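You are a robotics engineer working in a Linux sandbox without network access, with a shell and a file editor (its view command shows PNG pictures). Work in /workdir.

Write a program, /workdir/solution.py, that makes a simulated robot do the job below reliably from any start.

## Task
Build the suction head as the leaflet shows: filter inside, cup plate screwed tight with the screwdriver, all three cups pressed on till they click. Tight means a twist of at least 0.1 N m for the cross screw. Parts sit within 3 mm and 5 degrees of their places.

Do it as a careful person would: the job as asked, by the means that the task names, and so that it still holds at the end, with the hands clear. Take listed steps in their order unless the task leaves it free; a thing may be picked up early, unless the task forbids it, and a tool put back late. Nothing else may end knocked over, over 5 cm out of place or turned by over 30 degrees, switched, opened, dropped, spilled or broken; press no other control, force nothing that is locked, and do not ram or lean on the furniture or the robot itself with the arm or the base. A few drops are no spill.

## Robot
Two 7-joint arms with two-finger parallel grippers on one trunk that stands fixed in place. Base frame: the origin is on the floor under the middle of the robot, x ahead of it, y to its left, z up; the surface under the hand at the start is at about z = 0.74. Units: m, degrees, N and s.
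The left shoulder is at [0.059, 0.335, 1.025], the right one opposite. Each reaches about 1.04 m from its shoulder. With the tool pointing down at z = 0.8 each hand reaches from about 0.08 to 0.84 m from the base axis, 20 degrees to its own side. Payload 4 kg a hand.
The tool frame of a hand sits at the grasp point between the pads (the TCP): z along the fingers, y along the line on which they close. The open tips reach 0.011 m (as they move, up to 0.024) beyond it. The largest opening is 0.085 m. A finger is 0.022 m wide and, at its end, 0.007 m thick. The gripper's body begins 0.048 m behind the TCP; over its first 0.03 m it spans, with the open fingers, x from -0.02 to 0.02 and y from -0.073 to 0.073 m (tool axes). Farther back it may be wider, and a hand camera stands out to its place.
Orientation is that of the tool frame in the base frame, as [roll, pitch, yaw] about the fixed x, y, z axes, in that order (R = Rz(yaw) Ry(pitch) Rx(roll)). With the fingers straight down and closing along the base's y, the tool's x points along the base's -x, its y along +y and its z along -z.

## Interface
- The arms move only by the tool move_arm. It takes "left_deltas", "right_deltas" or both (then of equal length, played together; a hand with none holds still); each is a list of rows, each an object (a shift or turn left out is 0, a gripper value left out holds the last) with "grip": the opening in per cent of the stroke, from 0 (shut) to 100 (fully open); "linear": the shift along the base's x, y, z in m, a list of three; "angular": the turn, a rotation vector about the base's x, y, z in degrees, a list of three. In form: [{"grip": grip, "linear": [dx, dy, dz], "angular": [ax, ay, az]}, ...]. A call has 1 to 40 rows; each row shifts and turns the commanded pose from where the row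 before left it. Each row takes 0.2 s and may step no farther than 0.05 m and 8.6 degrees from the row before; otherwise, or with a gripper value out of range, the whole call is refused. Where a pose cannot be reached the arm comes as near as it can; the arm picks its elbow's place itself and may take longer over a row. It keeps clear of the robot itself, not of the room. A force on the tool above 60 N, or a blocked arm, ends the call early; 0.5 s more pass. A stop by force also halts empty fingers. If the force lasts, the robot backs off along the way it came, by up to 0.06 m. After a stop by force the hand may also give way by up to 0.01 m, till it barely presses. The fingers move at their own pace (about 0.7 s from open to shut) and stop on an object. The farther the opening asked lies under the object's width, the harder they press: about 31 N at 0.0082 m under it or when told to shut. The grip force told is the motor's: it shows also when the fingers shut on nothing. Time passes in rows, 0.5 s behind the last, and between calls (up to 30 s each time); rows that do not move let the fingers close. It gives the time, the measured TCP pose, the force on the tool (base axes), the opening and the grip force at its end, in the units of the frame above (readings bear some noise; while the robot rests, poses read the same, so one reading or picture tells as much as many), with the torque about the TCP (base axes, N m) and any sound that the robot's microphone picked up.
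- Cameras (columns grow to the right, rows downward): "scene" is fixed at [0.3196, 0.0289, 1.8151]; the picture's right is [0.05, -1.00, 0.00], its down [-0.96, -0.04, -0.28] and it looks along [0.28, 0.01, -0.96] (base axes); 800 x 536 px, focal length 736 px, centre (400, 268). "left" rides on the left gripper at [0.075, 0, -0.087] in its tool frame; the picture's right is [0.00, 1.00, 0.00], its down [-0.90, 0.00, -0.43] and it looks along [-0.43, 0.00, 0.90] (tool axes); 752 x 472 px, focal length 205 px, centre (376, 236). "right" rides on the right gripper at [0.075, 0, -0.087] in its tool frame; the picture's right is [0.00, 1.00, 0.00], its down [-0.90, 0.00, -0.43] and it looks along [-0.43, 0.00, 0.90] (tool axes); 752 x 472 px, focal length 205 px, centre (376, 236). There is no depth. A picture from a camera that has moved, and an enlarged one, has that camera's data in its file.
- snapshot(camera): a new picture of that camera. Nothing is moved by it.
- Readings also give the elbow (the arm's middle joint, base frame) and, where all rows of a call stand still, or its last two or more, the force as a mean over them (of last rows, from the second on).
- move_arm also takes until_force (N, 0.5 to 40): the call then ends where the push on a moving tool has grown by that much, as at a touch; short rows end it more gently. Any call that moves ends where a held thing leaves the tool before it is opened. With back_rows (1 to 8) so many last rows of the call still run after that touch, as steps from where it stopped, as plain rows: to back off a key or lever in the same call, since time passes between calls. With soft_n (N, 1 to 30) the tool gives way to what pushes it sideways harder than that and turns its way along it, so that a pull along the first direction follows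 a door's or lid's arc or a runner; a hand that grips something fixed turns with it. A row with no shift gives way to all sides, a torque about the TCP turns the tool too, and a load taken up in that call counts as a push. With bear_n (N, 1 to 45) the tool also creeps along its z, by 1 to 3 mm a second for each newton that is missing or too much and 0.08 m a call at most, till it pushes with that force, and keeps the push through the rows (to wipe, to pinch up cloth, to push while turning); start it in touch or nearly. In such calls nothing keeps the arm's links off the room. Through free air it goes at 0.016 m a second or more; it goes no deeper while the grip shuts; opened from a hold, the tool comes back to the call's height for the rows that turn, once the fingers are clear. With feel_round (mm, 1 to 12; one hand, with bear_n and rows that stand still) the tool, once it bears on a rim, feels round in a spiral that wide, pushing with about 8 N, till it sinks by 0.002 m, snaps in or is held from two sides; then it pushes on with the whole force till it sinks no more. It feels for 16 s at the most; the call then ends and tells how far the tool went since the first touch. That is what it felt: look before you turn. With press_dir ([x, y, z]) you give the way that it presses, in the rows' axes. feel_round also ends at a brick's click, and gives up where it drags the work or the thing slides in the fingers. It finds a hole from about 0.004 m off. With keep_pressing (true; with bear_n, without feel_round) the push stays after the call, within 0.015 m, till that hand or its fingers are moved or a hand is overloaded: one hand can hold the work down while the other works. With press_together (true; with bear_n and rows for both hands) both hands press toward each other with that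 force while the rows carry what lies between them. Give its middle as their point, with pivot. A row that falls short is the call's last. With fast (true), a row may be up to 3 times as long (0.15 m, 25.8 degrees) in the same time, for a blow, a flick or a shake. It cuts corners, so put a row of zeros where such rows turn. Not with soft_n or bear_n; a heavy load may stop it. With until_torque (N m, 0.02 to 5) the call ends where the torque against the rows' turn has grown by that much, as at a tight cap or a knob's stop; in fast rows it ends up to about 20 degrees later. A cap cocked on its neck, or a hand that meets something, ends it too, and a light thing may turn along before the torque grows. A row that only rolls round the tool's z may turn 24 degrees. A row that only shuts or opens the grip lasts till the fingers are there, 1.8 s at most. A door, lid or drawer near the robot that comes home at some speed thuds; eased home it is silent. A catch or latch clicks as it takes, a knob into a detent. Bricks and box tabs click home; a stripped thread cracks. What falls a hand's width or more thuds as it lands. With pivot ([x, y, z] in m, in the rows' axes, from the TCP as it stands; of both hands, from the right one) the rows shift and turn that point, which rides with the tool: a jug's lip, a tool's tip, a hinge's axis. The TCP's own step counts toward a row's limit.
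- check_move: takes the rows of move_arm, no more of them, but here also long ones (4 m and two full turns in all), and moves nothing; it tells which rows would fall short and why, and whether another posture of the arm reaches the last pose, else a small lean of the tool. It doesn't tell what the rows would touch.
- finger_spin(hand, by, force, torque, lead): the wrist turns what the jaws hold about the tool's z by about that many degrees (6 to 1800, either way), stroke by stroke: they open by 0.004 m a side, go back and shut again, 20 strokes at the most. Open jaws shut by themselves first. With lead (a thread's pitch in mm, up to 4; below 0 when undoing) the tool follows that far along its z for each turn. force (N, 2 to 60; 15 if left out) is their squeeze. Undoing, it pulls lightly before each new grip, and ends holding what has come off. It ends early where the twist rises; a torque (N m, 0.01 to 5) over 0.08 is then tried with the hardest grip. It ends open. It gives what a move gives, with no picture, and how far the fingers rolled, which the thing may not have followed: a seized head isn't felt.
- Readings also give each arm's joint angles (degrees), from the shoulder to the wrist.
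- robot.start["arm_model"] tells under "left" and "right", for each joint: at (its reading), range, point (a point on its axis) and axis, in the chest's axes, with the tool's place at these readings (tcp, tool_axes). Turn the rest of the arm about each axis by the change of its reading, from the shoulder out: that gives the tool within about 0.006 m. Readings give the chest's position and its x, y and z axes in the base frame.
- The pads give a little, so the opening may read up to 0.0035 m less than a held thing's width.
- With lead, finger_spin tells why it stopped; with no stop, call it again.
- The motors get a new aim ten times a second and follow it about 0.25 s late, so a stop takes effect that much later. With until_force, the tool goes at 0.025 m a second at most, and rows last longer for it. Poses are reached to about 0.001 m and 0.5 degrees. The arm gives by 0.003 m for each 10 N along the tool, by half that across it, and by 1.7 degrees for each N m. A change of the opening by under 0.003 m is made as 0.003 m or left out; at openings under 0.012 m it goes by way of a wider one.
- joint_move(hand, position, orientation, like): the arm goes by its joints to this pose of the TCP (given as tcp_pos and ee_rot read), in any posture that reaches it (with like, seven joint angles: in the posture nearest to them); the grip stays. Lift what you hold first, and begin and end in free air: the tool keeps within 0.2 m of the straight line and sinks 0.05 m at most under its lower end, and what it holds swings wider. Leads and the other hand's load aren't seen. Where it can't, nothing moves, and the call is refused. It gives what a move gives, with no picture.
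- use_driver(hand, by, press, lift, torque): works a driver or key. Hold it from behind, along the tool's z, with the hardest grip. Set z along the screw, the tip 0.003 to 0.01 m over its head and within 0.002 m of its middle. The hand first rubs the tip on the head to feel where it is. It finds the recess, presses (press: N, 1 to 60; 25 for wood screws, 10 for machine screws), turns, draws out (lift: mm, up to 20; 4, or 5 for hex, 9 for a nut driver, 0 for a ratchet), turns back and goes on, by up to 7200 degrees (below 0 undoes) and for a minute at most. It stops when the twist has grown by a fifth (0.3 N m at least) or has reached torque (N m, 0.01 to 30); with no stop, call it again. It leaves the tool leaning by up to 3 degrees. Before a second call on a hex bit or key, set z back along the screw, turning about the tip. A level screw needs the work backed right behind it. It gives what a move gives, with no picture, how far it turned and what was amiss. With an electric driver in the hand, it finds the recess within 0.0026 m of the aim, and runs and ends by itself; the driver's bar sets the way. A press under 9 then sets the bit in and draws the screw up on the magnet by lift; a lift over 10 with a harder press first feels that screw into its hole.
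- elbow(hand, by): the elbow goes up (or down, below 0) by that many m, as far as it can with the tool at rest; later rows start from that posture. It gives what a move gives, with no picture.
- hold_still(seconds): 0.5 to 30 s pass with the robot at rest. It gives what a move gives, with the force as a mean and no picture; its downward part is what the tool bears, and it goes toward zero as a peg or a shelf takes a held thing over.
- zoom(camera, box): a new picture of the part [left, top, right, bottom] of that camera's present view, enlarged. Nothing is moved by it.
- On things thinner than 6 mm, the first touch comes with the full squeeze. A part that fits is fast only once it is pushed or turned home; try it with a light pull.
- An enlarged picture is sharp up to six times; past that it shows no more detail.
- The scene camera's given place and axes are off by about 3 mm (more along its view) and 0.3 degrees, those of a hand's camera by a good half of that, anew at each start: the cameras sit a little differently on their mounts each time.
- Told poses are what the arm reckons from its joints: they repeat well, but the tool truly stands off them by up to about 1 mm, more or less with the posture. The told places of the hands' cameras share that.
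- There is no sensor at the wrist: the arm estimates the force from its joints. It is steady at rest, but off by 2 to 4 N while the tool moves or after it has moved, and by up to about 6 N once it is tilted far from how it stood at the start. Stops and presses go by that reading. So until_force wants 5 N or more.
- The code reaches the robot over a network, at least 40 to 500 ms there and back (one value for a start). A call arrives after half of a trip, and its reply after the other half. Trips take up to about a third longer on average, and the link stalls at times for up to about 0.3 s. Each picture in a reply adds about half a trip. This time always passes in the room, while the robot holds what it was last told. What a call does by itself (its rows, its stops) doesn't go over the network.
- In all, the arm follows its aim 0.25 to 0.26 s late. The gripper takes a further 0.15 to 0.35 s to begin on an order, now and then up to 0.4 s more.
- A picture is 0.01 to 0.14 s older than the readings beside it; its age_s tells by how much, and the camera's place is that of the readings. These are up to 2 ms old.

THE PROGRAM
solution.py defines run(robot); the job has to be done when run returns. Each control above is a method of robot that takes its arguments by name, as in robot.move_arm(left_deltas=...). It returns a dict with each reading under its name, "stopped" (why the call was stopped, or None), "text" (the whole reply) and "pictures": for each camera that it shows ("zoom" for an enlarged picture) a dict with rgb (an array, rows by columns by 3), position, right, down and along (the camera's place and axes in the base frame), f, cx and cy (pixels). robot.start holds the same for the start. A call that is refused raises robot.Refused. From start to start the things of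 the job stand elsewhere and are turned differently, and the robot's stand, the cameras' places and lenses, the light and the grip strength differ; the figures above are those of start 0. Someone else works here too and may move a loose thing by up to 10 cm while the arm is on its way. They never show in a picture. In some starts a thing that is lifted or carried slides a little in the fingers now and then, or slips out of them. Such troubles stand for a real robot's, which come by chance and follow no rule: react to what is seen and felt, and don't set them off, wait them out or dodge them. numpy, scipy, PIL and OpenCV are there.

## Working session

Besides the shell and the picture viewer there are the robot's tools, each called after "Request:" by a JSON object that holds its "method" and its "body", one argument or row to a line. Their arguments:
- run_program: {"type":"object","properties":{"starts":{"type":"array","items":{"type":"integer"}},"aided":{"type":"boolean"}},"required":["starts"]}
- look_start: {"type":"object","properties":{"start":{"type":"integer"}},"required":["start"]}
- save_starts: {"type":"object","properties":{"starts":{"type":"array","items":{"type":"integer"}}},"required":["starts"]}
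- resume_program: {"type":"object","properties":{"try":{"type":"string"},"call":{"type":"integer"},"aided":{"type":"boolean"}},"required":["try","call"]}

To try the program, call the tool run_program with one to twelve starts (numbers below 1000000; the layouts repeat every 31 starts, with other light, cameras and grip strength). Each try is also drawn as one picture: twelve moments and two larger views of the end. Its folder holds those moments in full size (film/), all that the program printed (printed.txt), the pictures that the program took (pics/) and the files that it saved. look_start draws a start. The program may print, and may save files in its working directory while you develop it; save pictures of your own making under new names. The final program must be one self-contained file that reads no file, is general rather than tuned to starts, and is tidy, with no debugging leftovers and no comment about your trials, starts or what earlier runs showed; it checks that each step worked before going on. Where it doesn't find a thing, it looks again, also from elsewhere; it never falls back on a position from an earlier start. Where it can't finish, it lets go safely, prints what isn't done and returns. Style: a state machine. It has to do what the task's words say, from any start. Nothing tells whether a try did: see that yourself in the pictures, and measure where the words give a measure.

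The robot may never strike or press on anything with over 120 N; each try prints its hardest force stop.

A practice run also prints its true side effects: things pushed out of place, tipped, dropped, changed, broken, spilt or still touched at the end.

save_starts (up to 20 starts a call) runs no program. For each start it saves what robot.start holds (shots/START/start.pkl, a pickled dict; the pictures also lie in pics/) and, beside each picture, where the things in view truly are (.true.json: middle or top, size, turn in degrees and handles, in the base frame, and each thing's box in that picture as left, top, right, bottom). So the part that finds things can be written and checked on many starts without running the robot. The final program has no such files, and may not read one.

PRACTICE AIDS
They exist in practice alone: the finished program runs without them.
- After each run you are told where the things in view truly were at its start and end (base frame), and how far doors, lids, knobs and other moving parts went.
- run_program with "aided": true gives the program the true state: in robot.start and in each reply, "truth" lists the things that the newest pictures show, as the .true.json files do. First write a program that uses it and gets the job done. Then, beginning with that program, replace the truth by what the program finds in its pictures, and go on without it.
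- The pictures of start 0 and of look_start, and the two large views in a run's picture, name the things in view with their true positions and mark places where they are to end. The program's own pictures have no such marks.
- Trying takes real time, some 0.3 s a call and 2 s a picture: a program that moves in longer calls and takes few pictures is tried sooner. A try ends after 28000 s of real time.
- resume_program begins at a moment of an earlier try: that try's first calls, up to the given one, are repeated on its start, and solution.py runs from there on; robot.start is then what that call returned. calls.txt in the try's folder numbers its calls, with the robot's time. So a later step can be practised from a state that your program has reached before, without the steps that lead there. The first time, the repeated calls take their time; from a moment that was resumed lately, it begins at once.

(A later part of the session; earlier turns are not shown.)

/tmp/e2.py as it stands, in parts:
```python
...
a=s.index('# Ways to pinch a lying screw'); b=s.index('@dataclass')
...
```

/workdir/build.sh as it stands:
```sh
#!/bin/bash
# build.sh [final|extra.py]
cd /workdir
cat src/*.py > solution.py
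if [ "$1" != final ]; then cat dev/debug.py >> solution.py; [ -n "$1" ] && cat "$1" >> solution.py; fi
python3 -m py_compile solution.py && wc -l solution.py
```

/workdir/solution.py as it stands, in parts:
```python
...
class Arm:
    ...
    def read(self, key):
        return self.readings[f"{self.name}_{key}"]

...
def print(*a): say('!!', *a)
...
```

```bash
cd /workdir; sed -n 251,500p src/60_hands*; cat dev/debug.py
```

```text
    def bring(self, arm, goal, height, marks=None):
        """Carries the load to this height over the goal; returns the goal as the marks round it show it there."""
        self.travel(arm, raised(goal @ inverse(arm.load.pose), height))
        view = self.check_load(arm)
        if not marks:
            return goal
        sight = unit(origin(goal) - view.position)
        seen, quality = fit([view], marks, goal, (0.002 * sight[2] ** 2, 0.002, 0), frame=axes(Z, sight),
                            hidden=arm.held.solids, rounds=5)
        return seen if quality > 0.35 else goal

    def set_in(self, arm, goal, depth, slack, offsets):
        """Lowers the load into a seat of this depth till it is within the slack of the goal, trying each offset."""
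        for offset in offsets:
            seat = shifted(goal, offset) @ inverse(arm.load.pose)
            arm.go_exactly(raised(seat, depth + 0.003))
            arm.lower(depth + 0.006)
            if origin(arm.pose)[2] < origin(seat)[2] + slack:
                return
            arm.lift(origin(seat)[2] + depth + 0.003 - origin(arm.pose)[2], step=0.004)
        raise Setback(f"the {arm.load.kind.name} does not go in")

    def release(self, arm, play=0.008):
        """Opens the fingers a little and lifts them off."""
        arm.let_go(max(arm.opening, arm.load.kind.width) + play)
        arm.lift(HOVER, step=0.01)

    def put_down(self, arm, goals):
        goal = self.choose_goal(arm, goals)
        self.travel(arm, raised(goal @ inverse(arm.load.pose), 0.02))
        arm.lower(0.033)
        self.release(arm)
        self.bench.misses = []

    def at_home(self, thing):
        """Whether this is the screwdriver, lying where it was found."""
        if thing.kind is not DRIVER:
            return False
        home = Thing(DRIVER, self.homes.get(DRIVER, thing.pose))
        return apart(thing.middle, home.middle) < 0.03 and angle(thing.axis, home.axis) < 12

    def resting_places(self, kind, side):
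        """Goals at which to leave a thing; for the screwdriver, where it was found or on bare table just beside."""
        if kind is not DRIVER:
            return spare_places(kind, self.bench.relief(), side)
        home, relief = raised(self.homes[DRIVER], 0.003), self.bench.relief(*self.bench.all(DRIVER))
        line = apply(home, np.linspace(0 * Z, DRIVER.length * Z, 30))
        return [(shifted(home, offset), 300 * np.linalg.norm(offset)) for offset in probing(0.007, 3)
                if not offset.any() or relief.height(line + offset, 0.012).max() < TABLE + 0.001]

    def rake(self, screw):
        """Drags a screw out of a tight place with the shut fingertips; returns whether there was a way to."""
        stroke = best_rake(self.arms, screw, self.bench.relief(screw), self.tried)
        if stroke:
            arm, over, shift = stroke
            self.tried.append(over)
            arm.let_go(0)
            self.travel(arm, backed(over, 0.075))
            arm.go_exactly(backed(over, 0.06))
            self.bench.forget(screw)
            self.upset = True
            arm.move(over, step=0.004, until_force=10)
            arm.lower(0.018, 5, 0.001)
            drag = arm.rows(arm.path([shifted(arm.pose, shift)], step=0.003))
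            arm.play([{}] * 10 + drag, bear_n=7, press_dir=[0, 0, -1])
            self.lift_off(arm, 0.02)
        return bool(stroke)

    def move_aside(self, thing, side):
        """Moves a thing to a place where it can be taken well; returns whether it could."""
        places = self.resting_places(thing.kind, side)
        if thing.kind is SCREW and thing.floor < TABLE + 0.02:
            limit = 12 if abs(angle(thing.axis, -Z) - 90 - SCREW.slope) < 5 or not thing.lies else 0
            if not self.plan(thing, places, self.arms, False, limit) and self.rake(thing):
                return True
        arm = self.take(thing, lambda seen: self.plan(seen, places, self.arms, for_good=False))
        if arm:
            self.put_down(arm, places)
        return bool(arm)

    def fetch(self, kind, goals, arms=None):
        """Takes a thing so that it can go to one of the goals, moving awkward ones or their neighbours first."""
        arms = arms or self.arms
        side = min(arms, key=lambda arm: apart(arm.shoulder, origin(goals[0][0]))).side
        for limit in (9, 14, 19, np.inf):
            things = self.find(kind)
            plans = [(grasp.cost, i) for i, thing in enumerate(things) if (grasp := self.plan(thing, goals, arms, limit=limit))]
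            if plans:
                arm = self.take(things[min(plans)[1]], lambda seen: self.plan(seen, goals, arms, limit=limit + 3))
                if arm:
                    return arm
                continue
            neighbours = [t for t in self.bench.loose if t.kind is not kind
                          and any(apart(t.middle, thing.middle) < t.kind.radius + 0.06 for thing in things)]
            any(self.move_aside(thing, side) for thing in things + neighbours if not self.at_home(thing))
        for thing in self.bench.all(kind):
            self.bench.forget(thing)
            self.bench.misses.append(thing.middle)
        raise Setback(f"there is no way to take the {kind.name}")

    def hand_over(self, giver, hold, width):
        """The other hand takes the screwdriver, to hold it in this way where it is so wide."""
        taker = self.other(giver)
        taker.grip(width + 0.025)
        self.travel(taker, backed(giver.held.pose @ inverse(hold), 0.08), alone=False)
        view = taker.look(giver.held.middle, 0.1)
        to_middle = pose(0.11 * Z)
        looks = [(name, moved(inverse(to_middle), solids)) for name, solids in HELD_LOOKS[DRIVER]]
        starts = [giver.pose @ pose([x, 0, z]) @ giver.load.pose @ to_middle for x, z, _ in probing(0.006, 2)]
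        seen, quality = best_fit(starts, lambda T: fit([view], looks, T, (0.0015, 0.0015, 0.001), (1.3, 1.3, 0),
                                                       T[:3, :3], giver.solids[:6], rounds=5), 0.42)
        if quality < 0.3:
            raise Setback("the screwdriver does not show where it should be held")
        grasp = seen @ inverse(to_middle) @ inverse(hold)
        taker.go_exactly(backed(grasp, 0.06))
        taker.move(grasp, step=0.004, until_force=8)
        if not near(taker.pose, grasp, 0.004, 3):
            taker.go(backed(taker.pose, 0.08))
            raise Setback("the fingers met the screwdriver too early")
        taker.grip(0)
        if not 0.75 * width < taker.opening < 1.3 * width:
            taker.grip(width + 0.025)
            taker.go(backed(taker.pose, 0.08))
            raise Setback("the fingers did not close on the screwdriver")
        taker.load = Thing(DRIVER, hold)
        giver.let_go(giver.opening + 0.025)
        giver.go(backed(giver.pose, 0.09), step=0.02)

    # Cups

    def push_home(self, arm, seat):
        """Presses on a loose cup with the shut fingers."""
        arm.let_go(0)
        rim = apply(raised(seat, LOOSE_CUP - CUP_SEAT), SUCTION_CUP.length * Z)
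        touches = [backed(pose(rim, tool_axes(yaw) @ turn(Y, pitch)), fingertip(0))
                   for pitch in (0, -10, 10, -20, 20) for yaw in range(0, 360, 15)]
        touch = min(touches, key=lambda T: arm.strain(T) + angle(T[:3, 2], -Z) / 5 + difference(arm.pose, T)[1] / 90)
        self.travel(arm, raised(touch, 0.005))
        arm.lower(0.025)
        arm.press(origin(touch)[2] - 0.02)
        arm.lift(HOVER)

    def straighten(self, arm, seat, grasp):
        """Sets a cup upright, as it has some play on its nipple; returns whether it stands straight."""
        for _ in range(5):
            arm.grip(SUCTION_CUP.width + 0.013)
            self.travel(arm, raised(grasp, HOVER))
            view = arm.look(apply(seat, 0.02 * Z), 0.04)
            seen, quality = fit([view], SUCTION_CUP.looks, seat, (0.0003, 0.0003, 0.0005), (4, 4, 0), rounds=5)
            if quality < 0.35 or angle(seen[:3, 2], Z) < 2.3:
                return quality >= 0.35
            lean = SUCTION_CUP.grip_at * seen[:3, 2] * [1, 1, 0]
            arm.go_exactly(shifted(grasp, lean + 0.025 * Z))
            arm.lower(0.025, 10, 0.004)
            arm.grip(0)
            arm.go(shifted(arm.pose, -lean - 0.0015 * unit(lean)), step=0.002)
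        arm.grip(SUCTION_CUP.width + 0.013)
        return False

    # Driving

    def driver_axes(self, arm, head):
        """How to hold the screwdriver at a stroke's start: upright, or leaning as far as the arm's length asks."""
        boss = apply(self.bench.housing, (BOSS_TOP + 0.015) * Z)
        toward = np.cross(Z, unit((arm.shoulder - head) * [1, 1, 0]))
        yaw = arm.posture(pose(head + 0.16 * Z, tool_axes(0)))[3] + STROKE_TURN / 2 + 5
        R = tool_axes(yaw) @ arm.load.pose[:3, :3]
        for lean in range(12):
            leaning = swing(R[:, 2], turn(toward, lean) @ Z) @ R
            poses = [pose(boss, leaning)] + [pose(head, leaning @ turn(Z, -a)) for a in range(0, STROKE_TURN + 1, 45)]
            if all(arm.posture(T @ inverse(arm.load.pose))[0] < 0.725 for T in poses):
                break
        return leaning

    def find_bit(self, arm, R):
        """Measures where the bit is: by a touch on the plate's boss, and in a picture with the boss behind it."""
        boss = apply(self.bench.housing, BOSS_TOP * Z)
        self.travel(arm, pose(boss + 0.012 * Z, R) @ inverse(arm.load.pose))
        for _ in range(3):
            if not arm.lower(0.025, 5, 0.001):
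                raise Setback("the bit does not touch the plate")
            excess = origin(arm.held.pose)[2] - boss[2]
            arm.load = Thing(DRIVER, arm.load.pose @ pose(-excess * Z))
            if abs(excess) < 0.0006:
                break
        arm.lift(0.01)
        view = arm.look(origin(arm.held.pose), 0.03)
        starts = [arm.pose @ pose(slide * X) @ arm.load.pose @ pose(R=turn(Z, spin))
                  for slide in (0, -0.004, 0.004, -0.008, 0.008, -0.012, 0.012) for spin in (0, 45)]
        seen, quality = best_fit(starts, lambda T: fit([view], [("dark", WINGS)], T, (0.002, 0.0015, 0), (0, 0, 20),
                                                       arm.pose[:3, :3], moved(T, BLADE)), 0.65)
        if quality < 0.4:
            raise Setback("the bit does not show where it should be")
        tip = apply(inverse(arm.pose), origin(seen))
        arm.load = Thing(DRIVER, pose(tip, swing(arm.load.axis, arm.load.along(0.165) - tip) @ arm.load.pose[:3, :3]))

    def set_bit(self, arm, head, R):
        """Lowers the bit into the recess of the screw head at this point."""
        arm.go(*[pose(head + height * Z, R) @ inverse(arm.load.pose) for height in (0.022, 0.005)], step=0.012)
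        arm.rest()
        miss = (head - origin(arm.held.pose)) * [1, 1, 0]
        if np.linalg.norm(miss) > 0.0005:
            arm.go(shifted(arm.pose, miss - 0.001 * Z))
        arm.lower(0.016, 5, 0.001)

    def find_head(self, arm, seat):
        """The top of the screw that stands in this seat, as the driving hand sees it, or None."""
        top = apply(seat, SCREW.length * Z)
        self.find_bit(arm, self.driver_axes(arm, top))
        self.travel(arm, pose(top + 0.035 * Z, self.driver_axes(arm, top)) @ inverse(arm.load.pose))
        seen, quality = fit([arm.look(top, 0.03)], SEATED_LOOKS[SCREW], seat, (0.002, 0.002, 0),
                            hidden=arm.held.solids, rounds=5)
        return apply(seen, SCREW.length * Z) if quality > 0.48 else None

    def drive(self, arm, head):
        """Drives the screw whose head stood at this point, stroke by stroke, till it is down and the twist rises."""
        def left_to_go():
            return origin(arm.held.pose)[2] - (head[2] - RECESS - SCREW_TRAVEL)

        least = SCREW_TRAVEL
        for _ in range(14):
            self.find_bit(arm, self.driver_axes(arm, head))
            R = self.driver_axes(arm, head)
            self.set_bit(arm, head, R)
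            risen = arm.twist(head, R[:, 2], STROKE_TURN, 8.2 if min(least, left_to_go()) > 0.0016 else 3.0)
            least = min(least, left_to_go())
            tight = risen and left_to_go() < 0.0012 and arm.twist(head, R[:, 2], 24, 2.0)
            arm.lift(0.03, step=0.006)
            if tight:
                return
        raise Setback("the screw does not get tight")

# ---- development aids (not part of the final program)
import os, time, pickle, traceback
np.set_printoptions(precision=4, suppress=True, linewidth=200)
DBG = dict(n=0, truth=[], calls=0, t=0)
os.makedirs('dbg', exist_ok=True)
NAMES = {'air filter': AIR_FILTER, 'cup plate': CUP_PLATE, 'cross screw': SCREW, 'suction cup': SUCTION_CUP, 'cross screwdriver': DRIVER}
import builtins
LOG = open('log.txt', 'w'); MOVES = open('moves.txt', 'w')
def say(*a): builtins.print('[%d %.0fs]' % (DBG['calls'], DBG['t']), *a, file=LOG, flush=True)
def print(*a): say('!!', *a)
class Spy:
    def __init__(s, robot): s._r = robot; s.start = robot.start; s.Refused = robot.Refused
    def __getattr__(s, name):
        f = getattr(s._r, name)
        def g(**kw):
            DBG['calls'] += 1
            r = f(**kw)
            if 'truth' in r and r.get('pictures'): DBG['truth'] = r['truth']
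            if 't' in r: DBG['t'] = r['t']
            if 'left_tcp_pos' in r:
                for h in ('left', 'right'):
                    if h + '_deltas' in kw or kw.get('hand') == h:
                        builtins.print(DBG['calls'], name, h, len(kw.get(h + '_deltas', [])), {k: v for k, v in kw.items() if 'deltas' not in k}, [x for x in kw.get(h + '_deltas', [])[:1] if 'grip' in x], r[h + '_tcp_pos'], r[h + '_ee_rot'], 'F', r[h + '_wrist_force'], 'w', r[h + '_opening'], r[h + '_gripper_force'], r[h + '_joint angles'], (r['stopped'] or '')[:70], file=MOVES, flush=True)
            if name == 'check_move' and 'every row is in reach' not in r['text']: say('   check_move:', r['text'][:160].replace('\n', ' '))
            heard = [l for l in r['text'].split('\n') if 'heard' in l]
            if heard: say('   ', heard)
            if r.get('stopped') and 'as much as was asked' not in r['stopped']: say('   stop:', r['stopped'][:150])
            if name == 'use_driver': say('   ', [l for l in r['text'].split('\n') if not l.startswith(('left', 'right', 'chest', 't:'))])
            return r
        return g
def overlay(view, items, tag):
    DBG['n'] += 1
    im = np.clip(view.rgb * 160, 0, 255).astype(np.uint8)[..., ::-1].copy()
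    for solids in items:
        try: p, n = view.outline(solids, count=70)
        except Exception: continue
        for u in view.project(p): cv2.circle(im, (int(u[0] * 8), int(u[1] * 8)), 7, (0, 0, 255), -1, cv2.LINE_AA, 3)
    cv2.putText(im, '%d %s' % (DBG['calls'], tag), (5, 25), 0, 0.8, (0, 255, 255), 2)
    cv2.imwrite('dbg/%03d_%s.jpg' % (DBG['n'], tag.split()[0]), im)
    if KEEP_VIEWS:
        v = View.__new__(View); v.__dict__.update(view.__dict__); v.shades = {}; v.rgb = view.rgb.astype(np.float16)
        pickle.dump(dict(view=v.__dict__, items=items, truth=DBG['truth'], tag=tag, extra=DBG.pop('extra', None)), open('dbg/%03d_%s.pkl' % (DBG['n'], tag.split()[0]), 'wb'))
KEEP_VIEWS = True
def versus(thing):
    tr = [u for u in DBG['truth'] if NAMES.get(u['name']) is thing.kind]
    m = thing.middle if thing.kind is not CUP_PLATE else apply(thing.pose, [-0.0145, 0, 0.015])
    s = '%s q%.2f at %s tilt %.0f' % (thing.kind.name, thing.quality, m.round(4), angle(thing.axis, Z))
    if thing.kind is CUP_PLATE: s += ' yaw %.1f' % wrap(bearing(thing.pose[:3, 0]) - 90)
    if not tr: return s
    u = min(tr, key=lambda u: np.linalg.norm(np.array(u['centre']) - m))
    return s + ' | off %s tilt %s yaw %s' % (((m - u['centre']) * 1000).round(1), u['tilt'], u['yaw'])
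_rec = Bench.recognise
def recognise(self, kind, view, guesses, doubt, before=None):
    t = _rec(self, kind, view, guesses, doubt, before)
    who = 'scene' if view.position[2] > 1.3 else 'hand'
    say('  see(%s)' % who, versus(t)); DBG['extra'] = (guesses, enc(self), enc(before))
    overlay(view, [moved(t.pose, s) for _, s in kind.looks], '%s_%s q%.2f' % (who, kind.name, t.quality))
    return t
Bench.recognise = recognise
_lean = Bench.recognise_leaning
def recognise_leaning(self, level, views):
    t0 = time.process_time(); t = _lean(self, level, views)
    say('  !! lean', versus(t), 'cpu %.0f' % (time.process_time() - t0))
    for v in views:
        DBG['extra'] = (enc(level), enc(self), enc(t))
        overlay(v, [moved(t.pose, s) for _, s in t.kind.looks], 'lean_%s q%.2f' % (t.kind.name, t.quality))
    return t
Bench.recognise_leaning = recognise_leaning
_look = Camera.look
def look(self, *a, **k):
    DBG['view'] = _look(self, *a, **k); return DBG['view']
Camera.look = look
def wrap_method(cls, name, before=None, after=None):
    f = getattr(cls, name, None)
    if f is None: return
    def g(self, *a, **k):
        if before: before(self, *a, **k)
        r = None
        try:
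            r = f(self, *a, **k); return r
        finally:
            if after:
                try: after(self, r, *a, **k)
                except Exception: say(traceback.format_exc())
    g.__name__ = name; setattr(cls, name, g)
def describe(T):
    yaw, lean = yaw_and_lean(T[:3, :3]); return '%s yaw %.0f lean %.0f@%.0f' % (origin(T).round(4), yaw, np.linalg.norm(lean), bearing(-T[:3, 2]))
def before_load(s, arm, *a, **k): DBG['hold'] = arm.load.pose
def after_load(s, r, arm, *a, **k):
    if not arm.load: return
    h = arm.held; d = arm.load.along(h.kind.grip_at) - apply(DBG['hold'], h.kind.grip_at * Z)
    h.quality = arm.load.quality; say('  load', versus(h), 'moved', (d * 1000).round(1), rotation_vector(arm.load.pose[:3, :3] @ DBG['hold'][:3, :3].T).round(1), 'open', arm.opening)
    DBG['extra'] = (arm.pose, DBG['hold'], arm.opening)
    overlay(DBG['view'], [moved(h.pose, s) for _, s in HELD_LOOKS.get(h.kind, h.kind.looks)], 'load_%s q%.2f' % (h.kind.name, h.quality))
wrap_method(Worker, 'check_load', before_load, after_load)
wrap_method(Worker, 'close_on', lambda s, t, g: say(' grasp', t.kind.name, g.arm.name, describe(g.pose), 'open %.3f cost %.1f' % (g.opening, g.cost)),
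            lambda s, r, t, g: say('  closed', g.arm.opening, 'off', ((origin(g.arm.pose) - origin(g.pose)) * 1000).round(1), 'q', g.arm.read('joint angles')))
wrap_method(Worker, 'set_in', lambda s, arm, goal, *a, **k: (say(' set_in', describe(goal @ inverse(arm.load.pose)), 'q', arm.read('joint angles')), DBG.update(goal=goal)), lambda s, *a, **k: DBG.pop('goal', None))
wrap_method(Arm, 'lower', None, lambda arm, r, *a, **k: 'goal' in DBG and arm.load and say('   poke', r, ((origin(arm.held.pose) - origin(DBG['goal'])) * 1000).round(1), arm.read('wrist_force')))
wrap_method(Worker, 'put_down', None, lambda s, r, arm, g: say(' put down', describe(arm.pose)))
wrap_method(Arm, 'calibrate', None, lambda s, r: say('calibrated', s.name, s.camera.error * 1000, s.read('joint angles')))
wrap_method(Job, 'find_fixtures', None, lambda s, r: s.bench and say('housing', origin(s.bench.housing), bearing(s.bench.housing[:3, 0]), s.scene.error, 'leaflet', origin(s.bench.leaflet), 'parkings', [a.parking for a in s.arms]))
_fit = fit
def fit(views, looks, T, *a, **k):
    r = _fit(views, looks, T, *a, **k)
    who = __import__('sys')._getframe(1).f_code.co_name
    if who == 'find_bit': DBG.setdefault('qs', []).append(round(r[1], 2))
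    elif who not in ('refit', 'check_load', 'calibrate', '<genexpr>', 'recognise_leaning'):
        say('  fit in', who, 'q%.2f' % r[1], 'moved', ((origin(r[0]) - origin(T)) * 1000).round(1), rotation_vector(r[0][:3, :3] @ T[:3, :3].T).round(1), 'to', origin(r[0]).round(4))
        DBG['extra'] = (T, a, k); overlay(views[0], [moved(r[0], s) for _, s in looks], '%s q%.2f' % (who, r[1]))
    return r
def enc(x):
    if isinstance(x, Thing): return ('Thing', x.kind.name, x.pose, x.quality)
    if isinstance(x, Kind): return ('Kind', x.name)
    if isinstance(x, View): return ('View', {**x.__dict__, 'shades': {}, 'rgb': x.rgb.astype(np.float16)})
    if isinstance(x, Bench): return ('Bench', enc(x.__dict__))
    if isinstance(x, list): return [enc(y) for y in x]
    if isinstance(x, dict): return {enc(k): enc(v) for k, v in x.items()}
    return x
def dec(x):
    K = {k.name: k for k in KINDS}
    if isinstance(x, tuple) and isinstance(x[0], str):
        if x[0] == 'Thing': return Thing(K[x[1]], x[2], x[3])
        if x[0] == 'Kind': return K[x[1]]
        if x[0] == 'View': v = View.__new__(View); v.__dict__.update(x[1]); v.rgb = v.rgb.astype(np.float32); return v
        if x[0] == 'Bench': b = Bench(None, None); b.__dict__.update(dec(x[1])); return b
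    if isinstance(x, list): return [dec(y) for y in x]
    if isinstance(x, dict): return {dec(k): dec(v) for k, v in x.items()}
    return x
def dump(job, name):
    os.makedirs('states', exist_ok=True)
    d = {k: enc(v) for k, v in job.__dict__.items() if k not in ('left', 'right', 'arms', 'scene', 'interrupted', 'get_ready')}
    cams = [(c.white, c.error) for c in (job.scene, job.left.camera, job.right.camera)]
    pickle.dump(dict(job=d, cams=cams, loads=[enc(a.load) for a in job.arms], state=name, parkings=[a.parking for a in job.arms]), open('states/%d_%s.pkl' % (DBG['calls'], name), 'wb'))
    say('STATE', name)
STATES = 'insert_filter clear_round_housing seat_plate stand_screw take_driver tighten return_driver press_cup give_up'.split()
for _n in STATES: wrap_method(Job, _n, lambda s, _n=_n: dump(s, _n))
RESUME = None
def restore(robot):
    import base64, zlib
    call, blob = RESUME; d = pickle.loads(zlib.decompress(base64.b64decode(blob)))
    job = Job(Spy(robot)); job.__dict__.update(dec(d['job'])); DBG['calls'] = call + 3
    for c, (w, e) in zip((job.scene, job.left.camera, job.right.camera), d['cams']): c.white, c.error = w, e
    for a, l in zip(job.arms, d['loads']): a.load = dec(l); a.at_rest = False
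    for a, p in zip(job.arms, d.get('parkings', [0, 0])): a.parking = p
    job.get_ready = getattr(job, d['state'])
    return job
def tipinfo(arm): return ((origin(arm.held.pose) - DBG['hole']) * 1000).round(1) if arm.load else None
wrap_method(Worker, 'drive', lambda s, arm, head: DBG.update(hole=head))
wrap_method(Worker, 'find_bit', None, lambda s, r, arm, R: arm.load and (say('  bit', (origin(arm.load.pose) * 1000).round(1), 'q', DBG.pop('qs', None), 'lean %.0f' % angle(R[:, 2], Z), arm.read('joint angles')),
            overlay(DBG['view'], [arm.held.solids[-2:]], 'bit')))
wrap_method(Worker, 'set_bit', None, lambda s, r, arm, *a: say('   touch', tipinfo(arm)))
wrap_method(Arm, 'twist', None, lambda arm, r, p, ax, deg, pace: say('   twist', deg, pace, r, tipinfo(arm), arm.read('wrist_force'), 'j7', arm.read('joint angles')[6]))
wrap_method(Arm, 'press', None, lambda arm, r, f: say('   press', arm.clicks, round(1000 * (origin(arm.pose)[2] - f), 1), arm.read('wrist_force'), arm.load and origin(arm.held.pose).round(4)))
def run(robot):
    t0 = time.process_time()
    try: (restore(robot) if RESUME else Job(Spy(robot))).run()
    except Exception: say('!! CRASH', traceback.format_exc()[-1500:]); builtins.print('CRASH')
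    say('cpu', round(time.process_time() - t0))
def after_slip(job, r):
    if DBG.get('lost') and not any(a.load for a in job.arms) and job.bench:
        job.park(); job.scene.look()
        say('!! LANDED', [((np.array(u['centre']) - origin(job.bench.housing)).round(3).tolist(), u['tilt']) for u in DBG['truth'] if NAMES.get(u['name']) is DBG['lost']])
    DBG['lost'] = None
_call = Arm.call
def call(self, tool, **k):
    kind = self.load and self.load.kind
    try: return _call(self, tool, **k)
    except Setback as e:
        if 'slipped' in str(e): DBG['lost'] = kind
        raise
Arm.call = call
wrap_method(Job, 'recover', None, after_slip)
_marks = Bench.small_marks
def small_marks(self, view):
    r = _marks(self, view); DBG['m'] = DBG.get('m', 0) + 1
    if DBG['m'] < 70:
        os.makedirs('marks', exist_ok=True)
        pickle.dump(dict(view=enc(view), bench=enc(self), truth=DBG['truth'], found=r), open('marks/%04d.pkl' % DBG['calls'], 'wb'))
    return r
Bench.small_marks = small_marks
MOST_CALLS = 2500
def cut(job):
    if DBG['calls'] > MOST_CALLS: job.PATIENCE = 0
wrap_method(Job, 'recover', cut)
def _before_rake(s, screw): DBG['raked'] = screw
_best_rake = best_rake
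def best_rake(*a):
    t0 = time.process_time(); r = _best_rake(*a)
    say('!! RAKE', versus(a[1]), r and (r[0].name, describe(r[1]), bearing(r[2])), 'cpu %.0f' % (time.process_time() - t0)); return r
def _after_rake(s, r, screw):
    if r:
        arm = min(s.arms, key=lambda a: apart(origin(a.pose), screw.middle)); DBG['calls'] -= 0
        v = arm.look(screw.middle, 0.06); overlay(v, [screw.solids], 'raked'); h = origin(s.bench.housing)
        say('!! RAKED from', (screw.middle - h).round(3), 'to', [((np.array(u['centre']) - h).round(3).tolist(), u['tilt']) for u in DBG['truth'] if u['name'] == 'cross screw'])
wrap_method(Worker, 'rake', None, _after_rake)
```

```bash
cd /workdir; cp -r src src_050; cat dev/ed.py; ./build.sh final; cat > dev/lint.py <<'E'
import ast,re,collections
s=open('/workdir/solution.py').read(); t=ast.parse(s)
defs=collections.Counter(); uses=collections.Counter()
for n in ast.walk(t):
    if isinstance(n,(ast.FunctionDef,ast.ClassDef)): defs[n.name]+=1
    if isinstance(n,ast.Name): (defs if isinstance(n.ctx,ast.Store) else uses)[n.id]+=1
    if isinstance(n,ast.Attribute): (defs if isinstance(n.ctx,ast.Store) else uses)[n.attr]+=1
    if isinstance(n,ast.alias): defs[n.asname or n.name]+=1
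print('unused', [d for d in defs if not uses[d]])
for f in ast.walk(t):
    if isinstance(f,ast.FunctionDef):
        st={n.id for n in ast.walk(f) if isinstance(n,ast.Name) and isinstance(n.ctx,ast.Store)}|{a.arg for a in f.args.args}
        ld={n.id for n in ast.walk(f) if isinstance(n,ast.Name) and isinstance(n.ctx,ast.Load)}
        u=st-ld-{'_'}
        if u: print(f.name,u)
for i,l in enumerate(s.split('\n'),1):
    if len(l)>120: print(i,len(l),l)
E
python3 dev/lint.py
```

```text
def sub(f,a,b):
    import glob
    f=glob.glob('/workdir/src/%s*'%f)[0] if f[0].isdigit() else f
    s=open(f).read(); assert s.count(a)==1,(f,s.count(a),a); open(f,'w').write(s.replace(a,b))
2065 solution.py
unused ['_']
standing {'self'}
refit {'self'}
check_load {'self'}
set_in {'self'}
release {'self'}
set_bit {'self'}
170 130 WINGS = [np.vstack([box((-r, r), (-w, w), [z]) for z, r, w in ((0, 6e-4, 3e-4), (0.0045, 0.0028, 3e-4), (0.013, 0.0028, 0.0012))])
493 121         return Rotation.from_rotvec(change[:, 3:] @ frame.T).as_matrix() @ T[:3, :3], origin(T) + change[:, :3] @ frame.T
509 122             marks = np.mean([e.strength(local @ R.transpose(0, 2, 1) + p[:, None]).mean(axis=1) for e, local in edges], 0)
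546 124     half = np.column_stack([PAD_HALF_WIDTH - PAD_CORNER * (1 - np.cos(arc)), 0 * arc, tip - PAD_CORNER * (1 - np.sin(arc))])
629 121         joints, cube = [self.shoulder, self.read("elbow"), origin(backed(self.pose, WRIST))], box(*[(-0.055, 0.055)] * 3)
664 124         """Poses in short steps from the hand's pose through the goals; long turns go the way that the last joint allows."""
680 122         return [{"linear": (origin(b) - origin(a)).tolist(), "angular": rotation_vector(b[:3, :3] @ a[:3, :3].T).tolist()}
799 126             seen, quality = fit([view], [("dark", pads)], self.pose, (0.002, 0.002, 0.003), frame=self.pose[:3, :3], rounds=5)
840 132             free |= (z >= TABLE + self.most("ground", points, margin)) & (z < self.SKY - self.most("roof", points, margin) - margin)
860 124         return max(itertools.takewhile(lambda margin: self.free(points, margin, creeping).all(), self.MARGINS), default=0.0)
971 127         places = {AIR_FILTER: [-FILTER_DEPTH * Z], CUP_PLATE: [0 * Z], SCREW: SCREW_HOLES, SUCTION_CUP: NIPPLES + CUP_SEAT * Z}
1053 132             return Thing(SCREW, pose(places.mean(axis=0), screws[0].pose[:3, :3]), np.mean([s.quality for s in screws]) + agreement)
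1068 121         rough = ranked([joined([onto_roughness(Thing(SCREW, T), view, 0.009) for view in views]) for T in poses], before)
1081 127         starts = likely_poses(views, name, marks, level.middle, min(kind.radius, 0.07), doubt, kind in (CUP_PLATE, AIR_FILTER))
1133 122         """For each rough spot in an enlarged picture, the strongest first: the footings of a screw that may lie there."""
1191 124     lifts = np.array([max(relief.lift(p, 0.016), TABLE + least - p[:, 2].min()) for p in (apply(T, points) for T in poses)])
1372 133             goals += [(kind.lying(foot, a), cost), (tip_raised, cost + 8), (kind.standing(foot, a), 14), (kind.upended(foot, a), 22)]
1418 124             if all(relief.room(apply(raised(T, -0.012), points)) == 0.012 for T in cruise) and arm.can_follow(way + [goal]):
1557 124         return best_grasp(arms, thing, grasps_on(thing, for_good), goals, self.bench.relief(thing, more), self.tried, limit)
1615 128         T, quality = max((fit([view], looks, arm.pose @ pivot, k * shift, k * np.array((1, 3, 2.5)), arm.pose[:3, :3], rounds=5)
1625 122         _, goal = best_goal(arm, arm.load.pose, max(arm.opening, arm.load.kind.width) + 0.006, goals, self.bench.relief())
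1716 128             plans = [(grasp.cost, i) for i, thing in enumerate(things) if (grasp := self.plan(thing, goals, arms, limit=limit))]
1939 122         head = moved(bench.housing, CUP_PLATE.solids) + [s for seat in bench.seats(SUCTION_CUP) for s in moved(seat, CUP)]
```

```bash
cd /workdir; cat dev/d33.py; ls dev; ls shots | wc -l
```

```text
"""feasibility of taking a cup near the housing"""
exec(open('/workdir/dev/lib.py').read())
cv2.setNumThreads(1)
def fake(name):
    a=Arm.__new__(Arm); a.name=name; a.side=1 if name=='left' else -1; a.shoulder=np.array([0.059,0.335*a.side,1.025]); a.load=None
    a.readings={name+'_tcp_pos':[0.28,0.55*a.side,0.95],name+'_ee_rot':[180,0,180+90*a.side],name+'_opening':0.085}
    return a
arms=[fake('left'),fake('right')]
HS=[(.6,.09),(.65,.14),(.6,.04),(.65,.09),(.6,.19),(.6,.14),(.6,-.01),(.65,.04)]
K=SUCTION_CUP
def case(i):
    rnd=np.random.default_rng(i); h=np.array([*HS[i%8],0.815]); b=Bench(pose(h),pose([h[0]+0.28,h[1],TABLE]))
    b.mounted=[Thing(CUP_PLATE,b.housing)]+[Thing(K,s) for s in b.seats(K)[:i%3]]
    g=Relief(b.fixtures(),[])
    while True:
        p=rnd.uniform(-0.17,0.17,2)+[0.02,0]; lying=i%2
        foot=np.array([*(h[:2]+p),TABLE])
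        s=Thing(K,K.lying(foot,rnd.uniform(0,360)) if lying else K.standing(foot))
        if g.free(np.vstack(s.solids)+0.003*Z,0.001,False).all(): return b,s,p,lying
def one(i):
    b,s,p,on=case(i); b.loose=[s]; t0=time.process_time()
    g=best_grasp(arms,s,grasps_on(s,False),spare_places(K,b.relief(),1),b.relief(s),[])
    return i,p,on,g and (g.cost,0),time.process_time()-t0,bearing(s.axis)
if __name__=='__main__':
    from multiprocessing import Pool
    with Pool(2) as pl: R=pl.map(one,range(int(sys.argv[1])),2)
    for on in (True,False):
        A=[r for r in R if r[2]==on]; print('lying' if on else 'standing',len(A),'feasible',sum(bool(r[3]) for r in A),'cpu',np.mean([r[4] for r in A]).round(1))
    im=np.full((900,900,3),255,np.uint8); px=lambda p:(np.array(p)[...,:2]*[2200,-2200]+450).astype(np.int32)
    for so in BASE_PLATE+BOLTS+POST+HOUSING+INLET+TRIANGLE+RACK: cv2.polylines(im,[cv2.convexHull(px(so))],True,(150,150,150),1)
    for i,p,on,g,t,a in R:
        c=(0,0,255) if not g else (0,160,0) if g[0]<20 else (0,160,255)
        if on: cv2.line(im,px(p-0.01*heading(a)[:2]).tolist(),px(p+0.01*heading(a)[:2]).tolist(),c,2); cv2.circle(im,px(p+0.01*heading(a)[:2]).tolist(),5,c,-1)
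        else: cv2.circle(im,px(p).tolist(),9,c,2)
    cv2.imwrite('/workdir/v/a.png',im)
__pycache__
an.py
b1.py
b2.py
base.py
c1.py
c2.py
cams.py
collect.py
cups.py
d1.py
d10.py
d11.py
d12.py
d13.py
d14.py
d15.py
d16.py
d17.py
d18.py
d19.py
d2.py
d20.py
d21.py
d22.py
d23.py
d24.py
d25.py
d26.py
d27.py
d3.py
d30.py
d31.py
d32.py
d33.py
d4.py
d5.py
d6.py
d7.py
d8.py
d9.py
debug.py
ed.py
fin.py
h1.py
hard.py
inject.py
lean_list.pkl
lean_s1.pkl
lean_shown.pkl
lib.py
lint.py
look_housing.py
m1.py
m2.py
m3.py
m4.py
m5.py
m6.py
m6b.py
marks_base.pkl
marks_list.pkl
marks_m1.pkl
near.py
pix.pkl
rep.py
res_base.pkl
res_s1.pkl
res_s2.pkl
res_s3.pkl
res_v1.pkl
res_v1a.pkl
res_v1b.pkl
res_v1c.pkl
res_v1d.pkl
s1.py
screws_index.pkl
screws_list.pkl
sheet.py
slips.py
v1.py
v2.py
x_top.py
141
```

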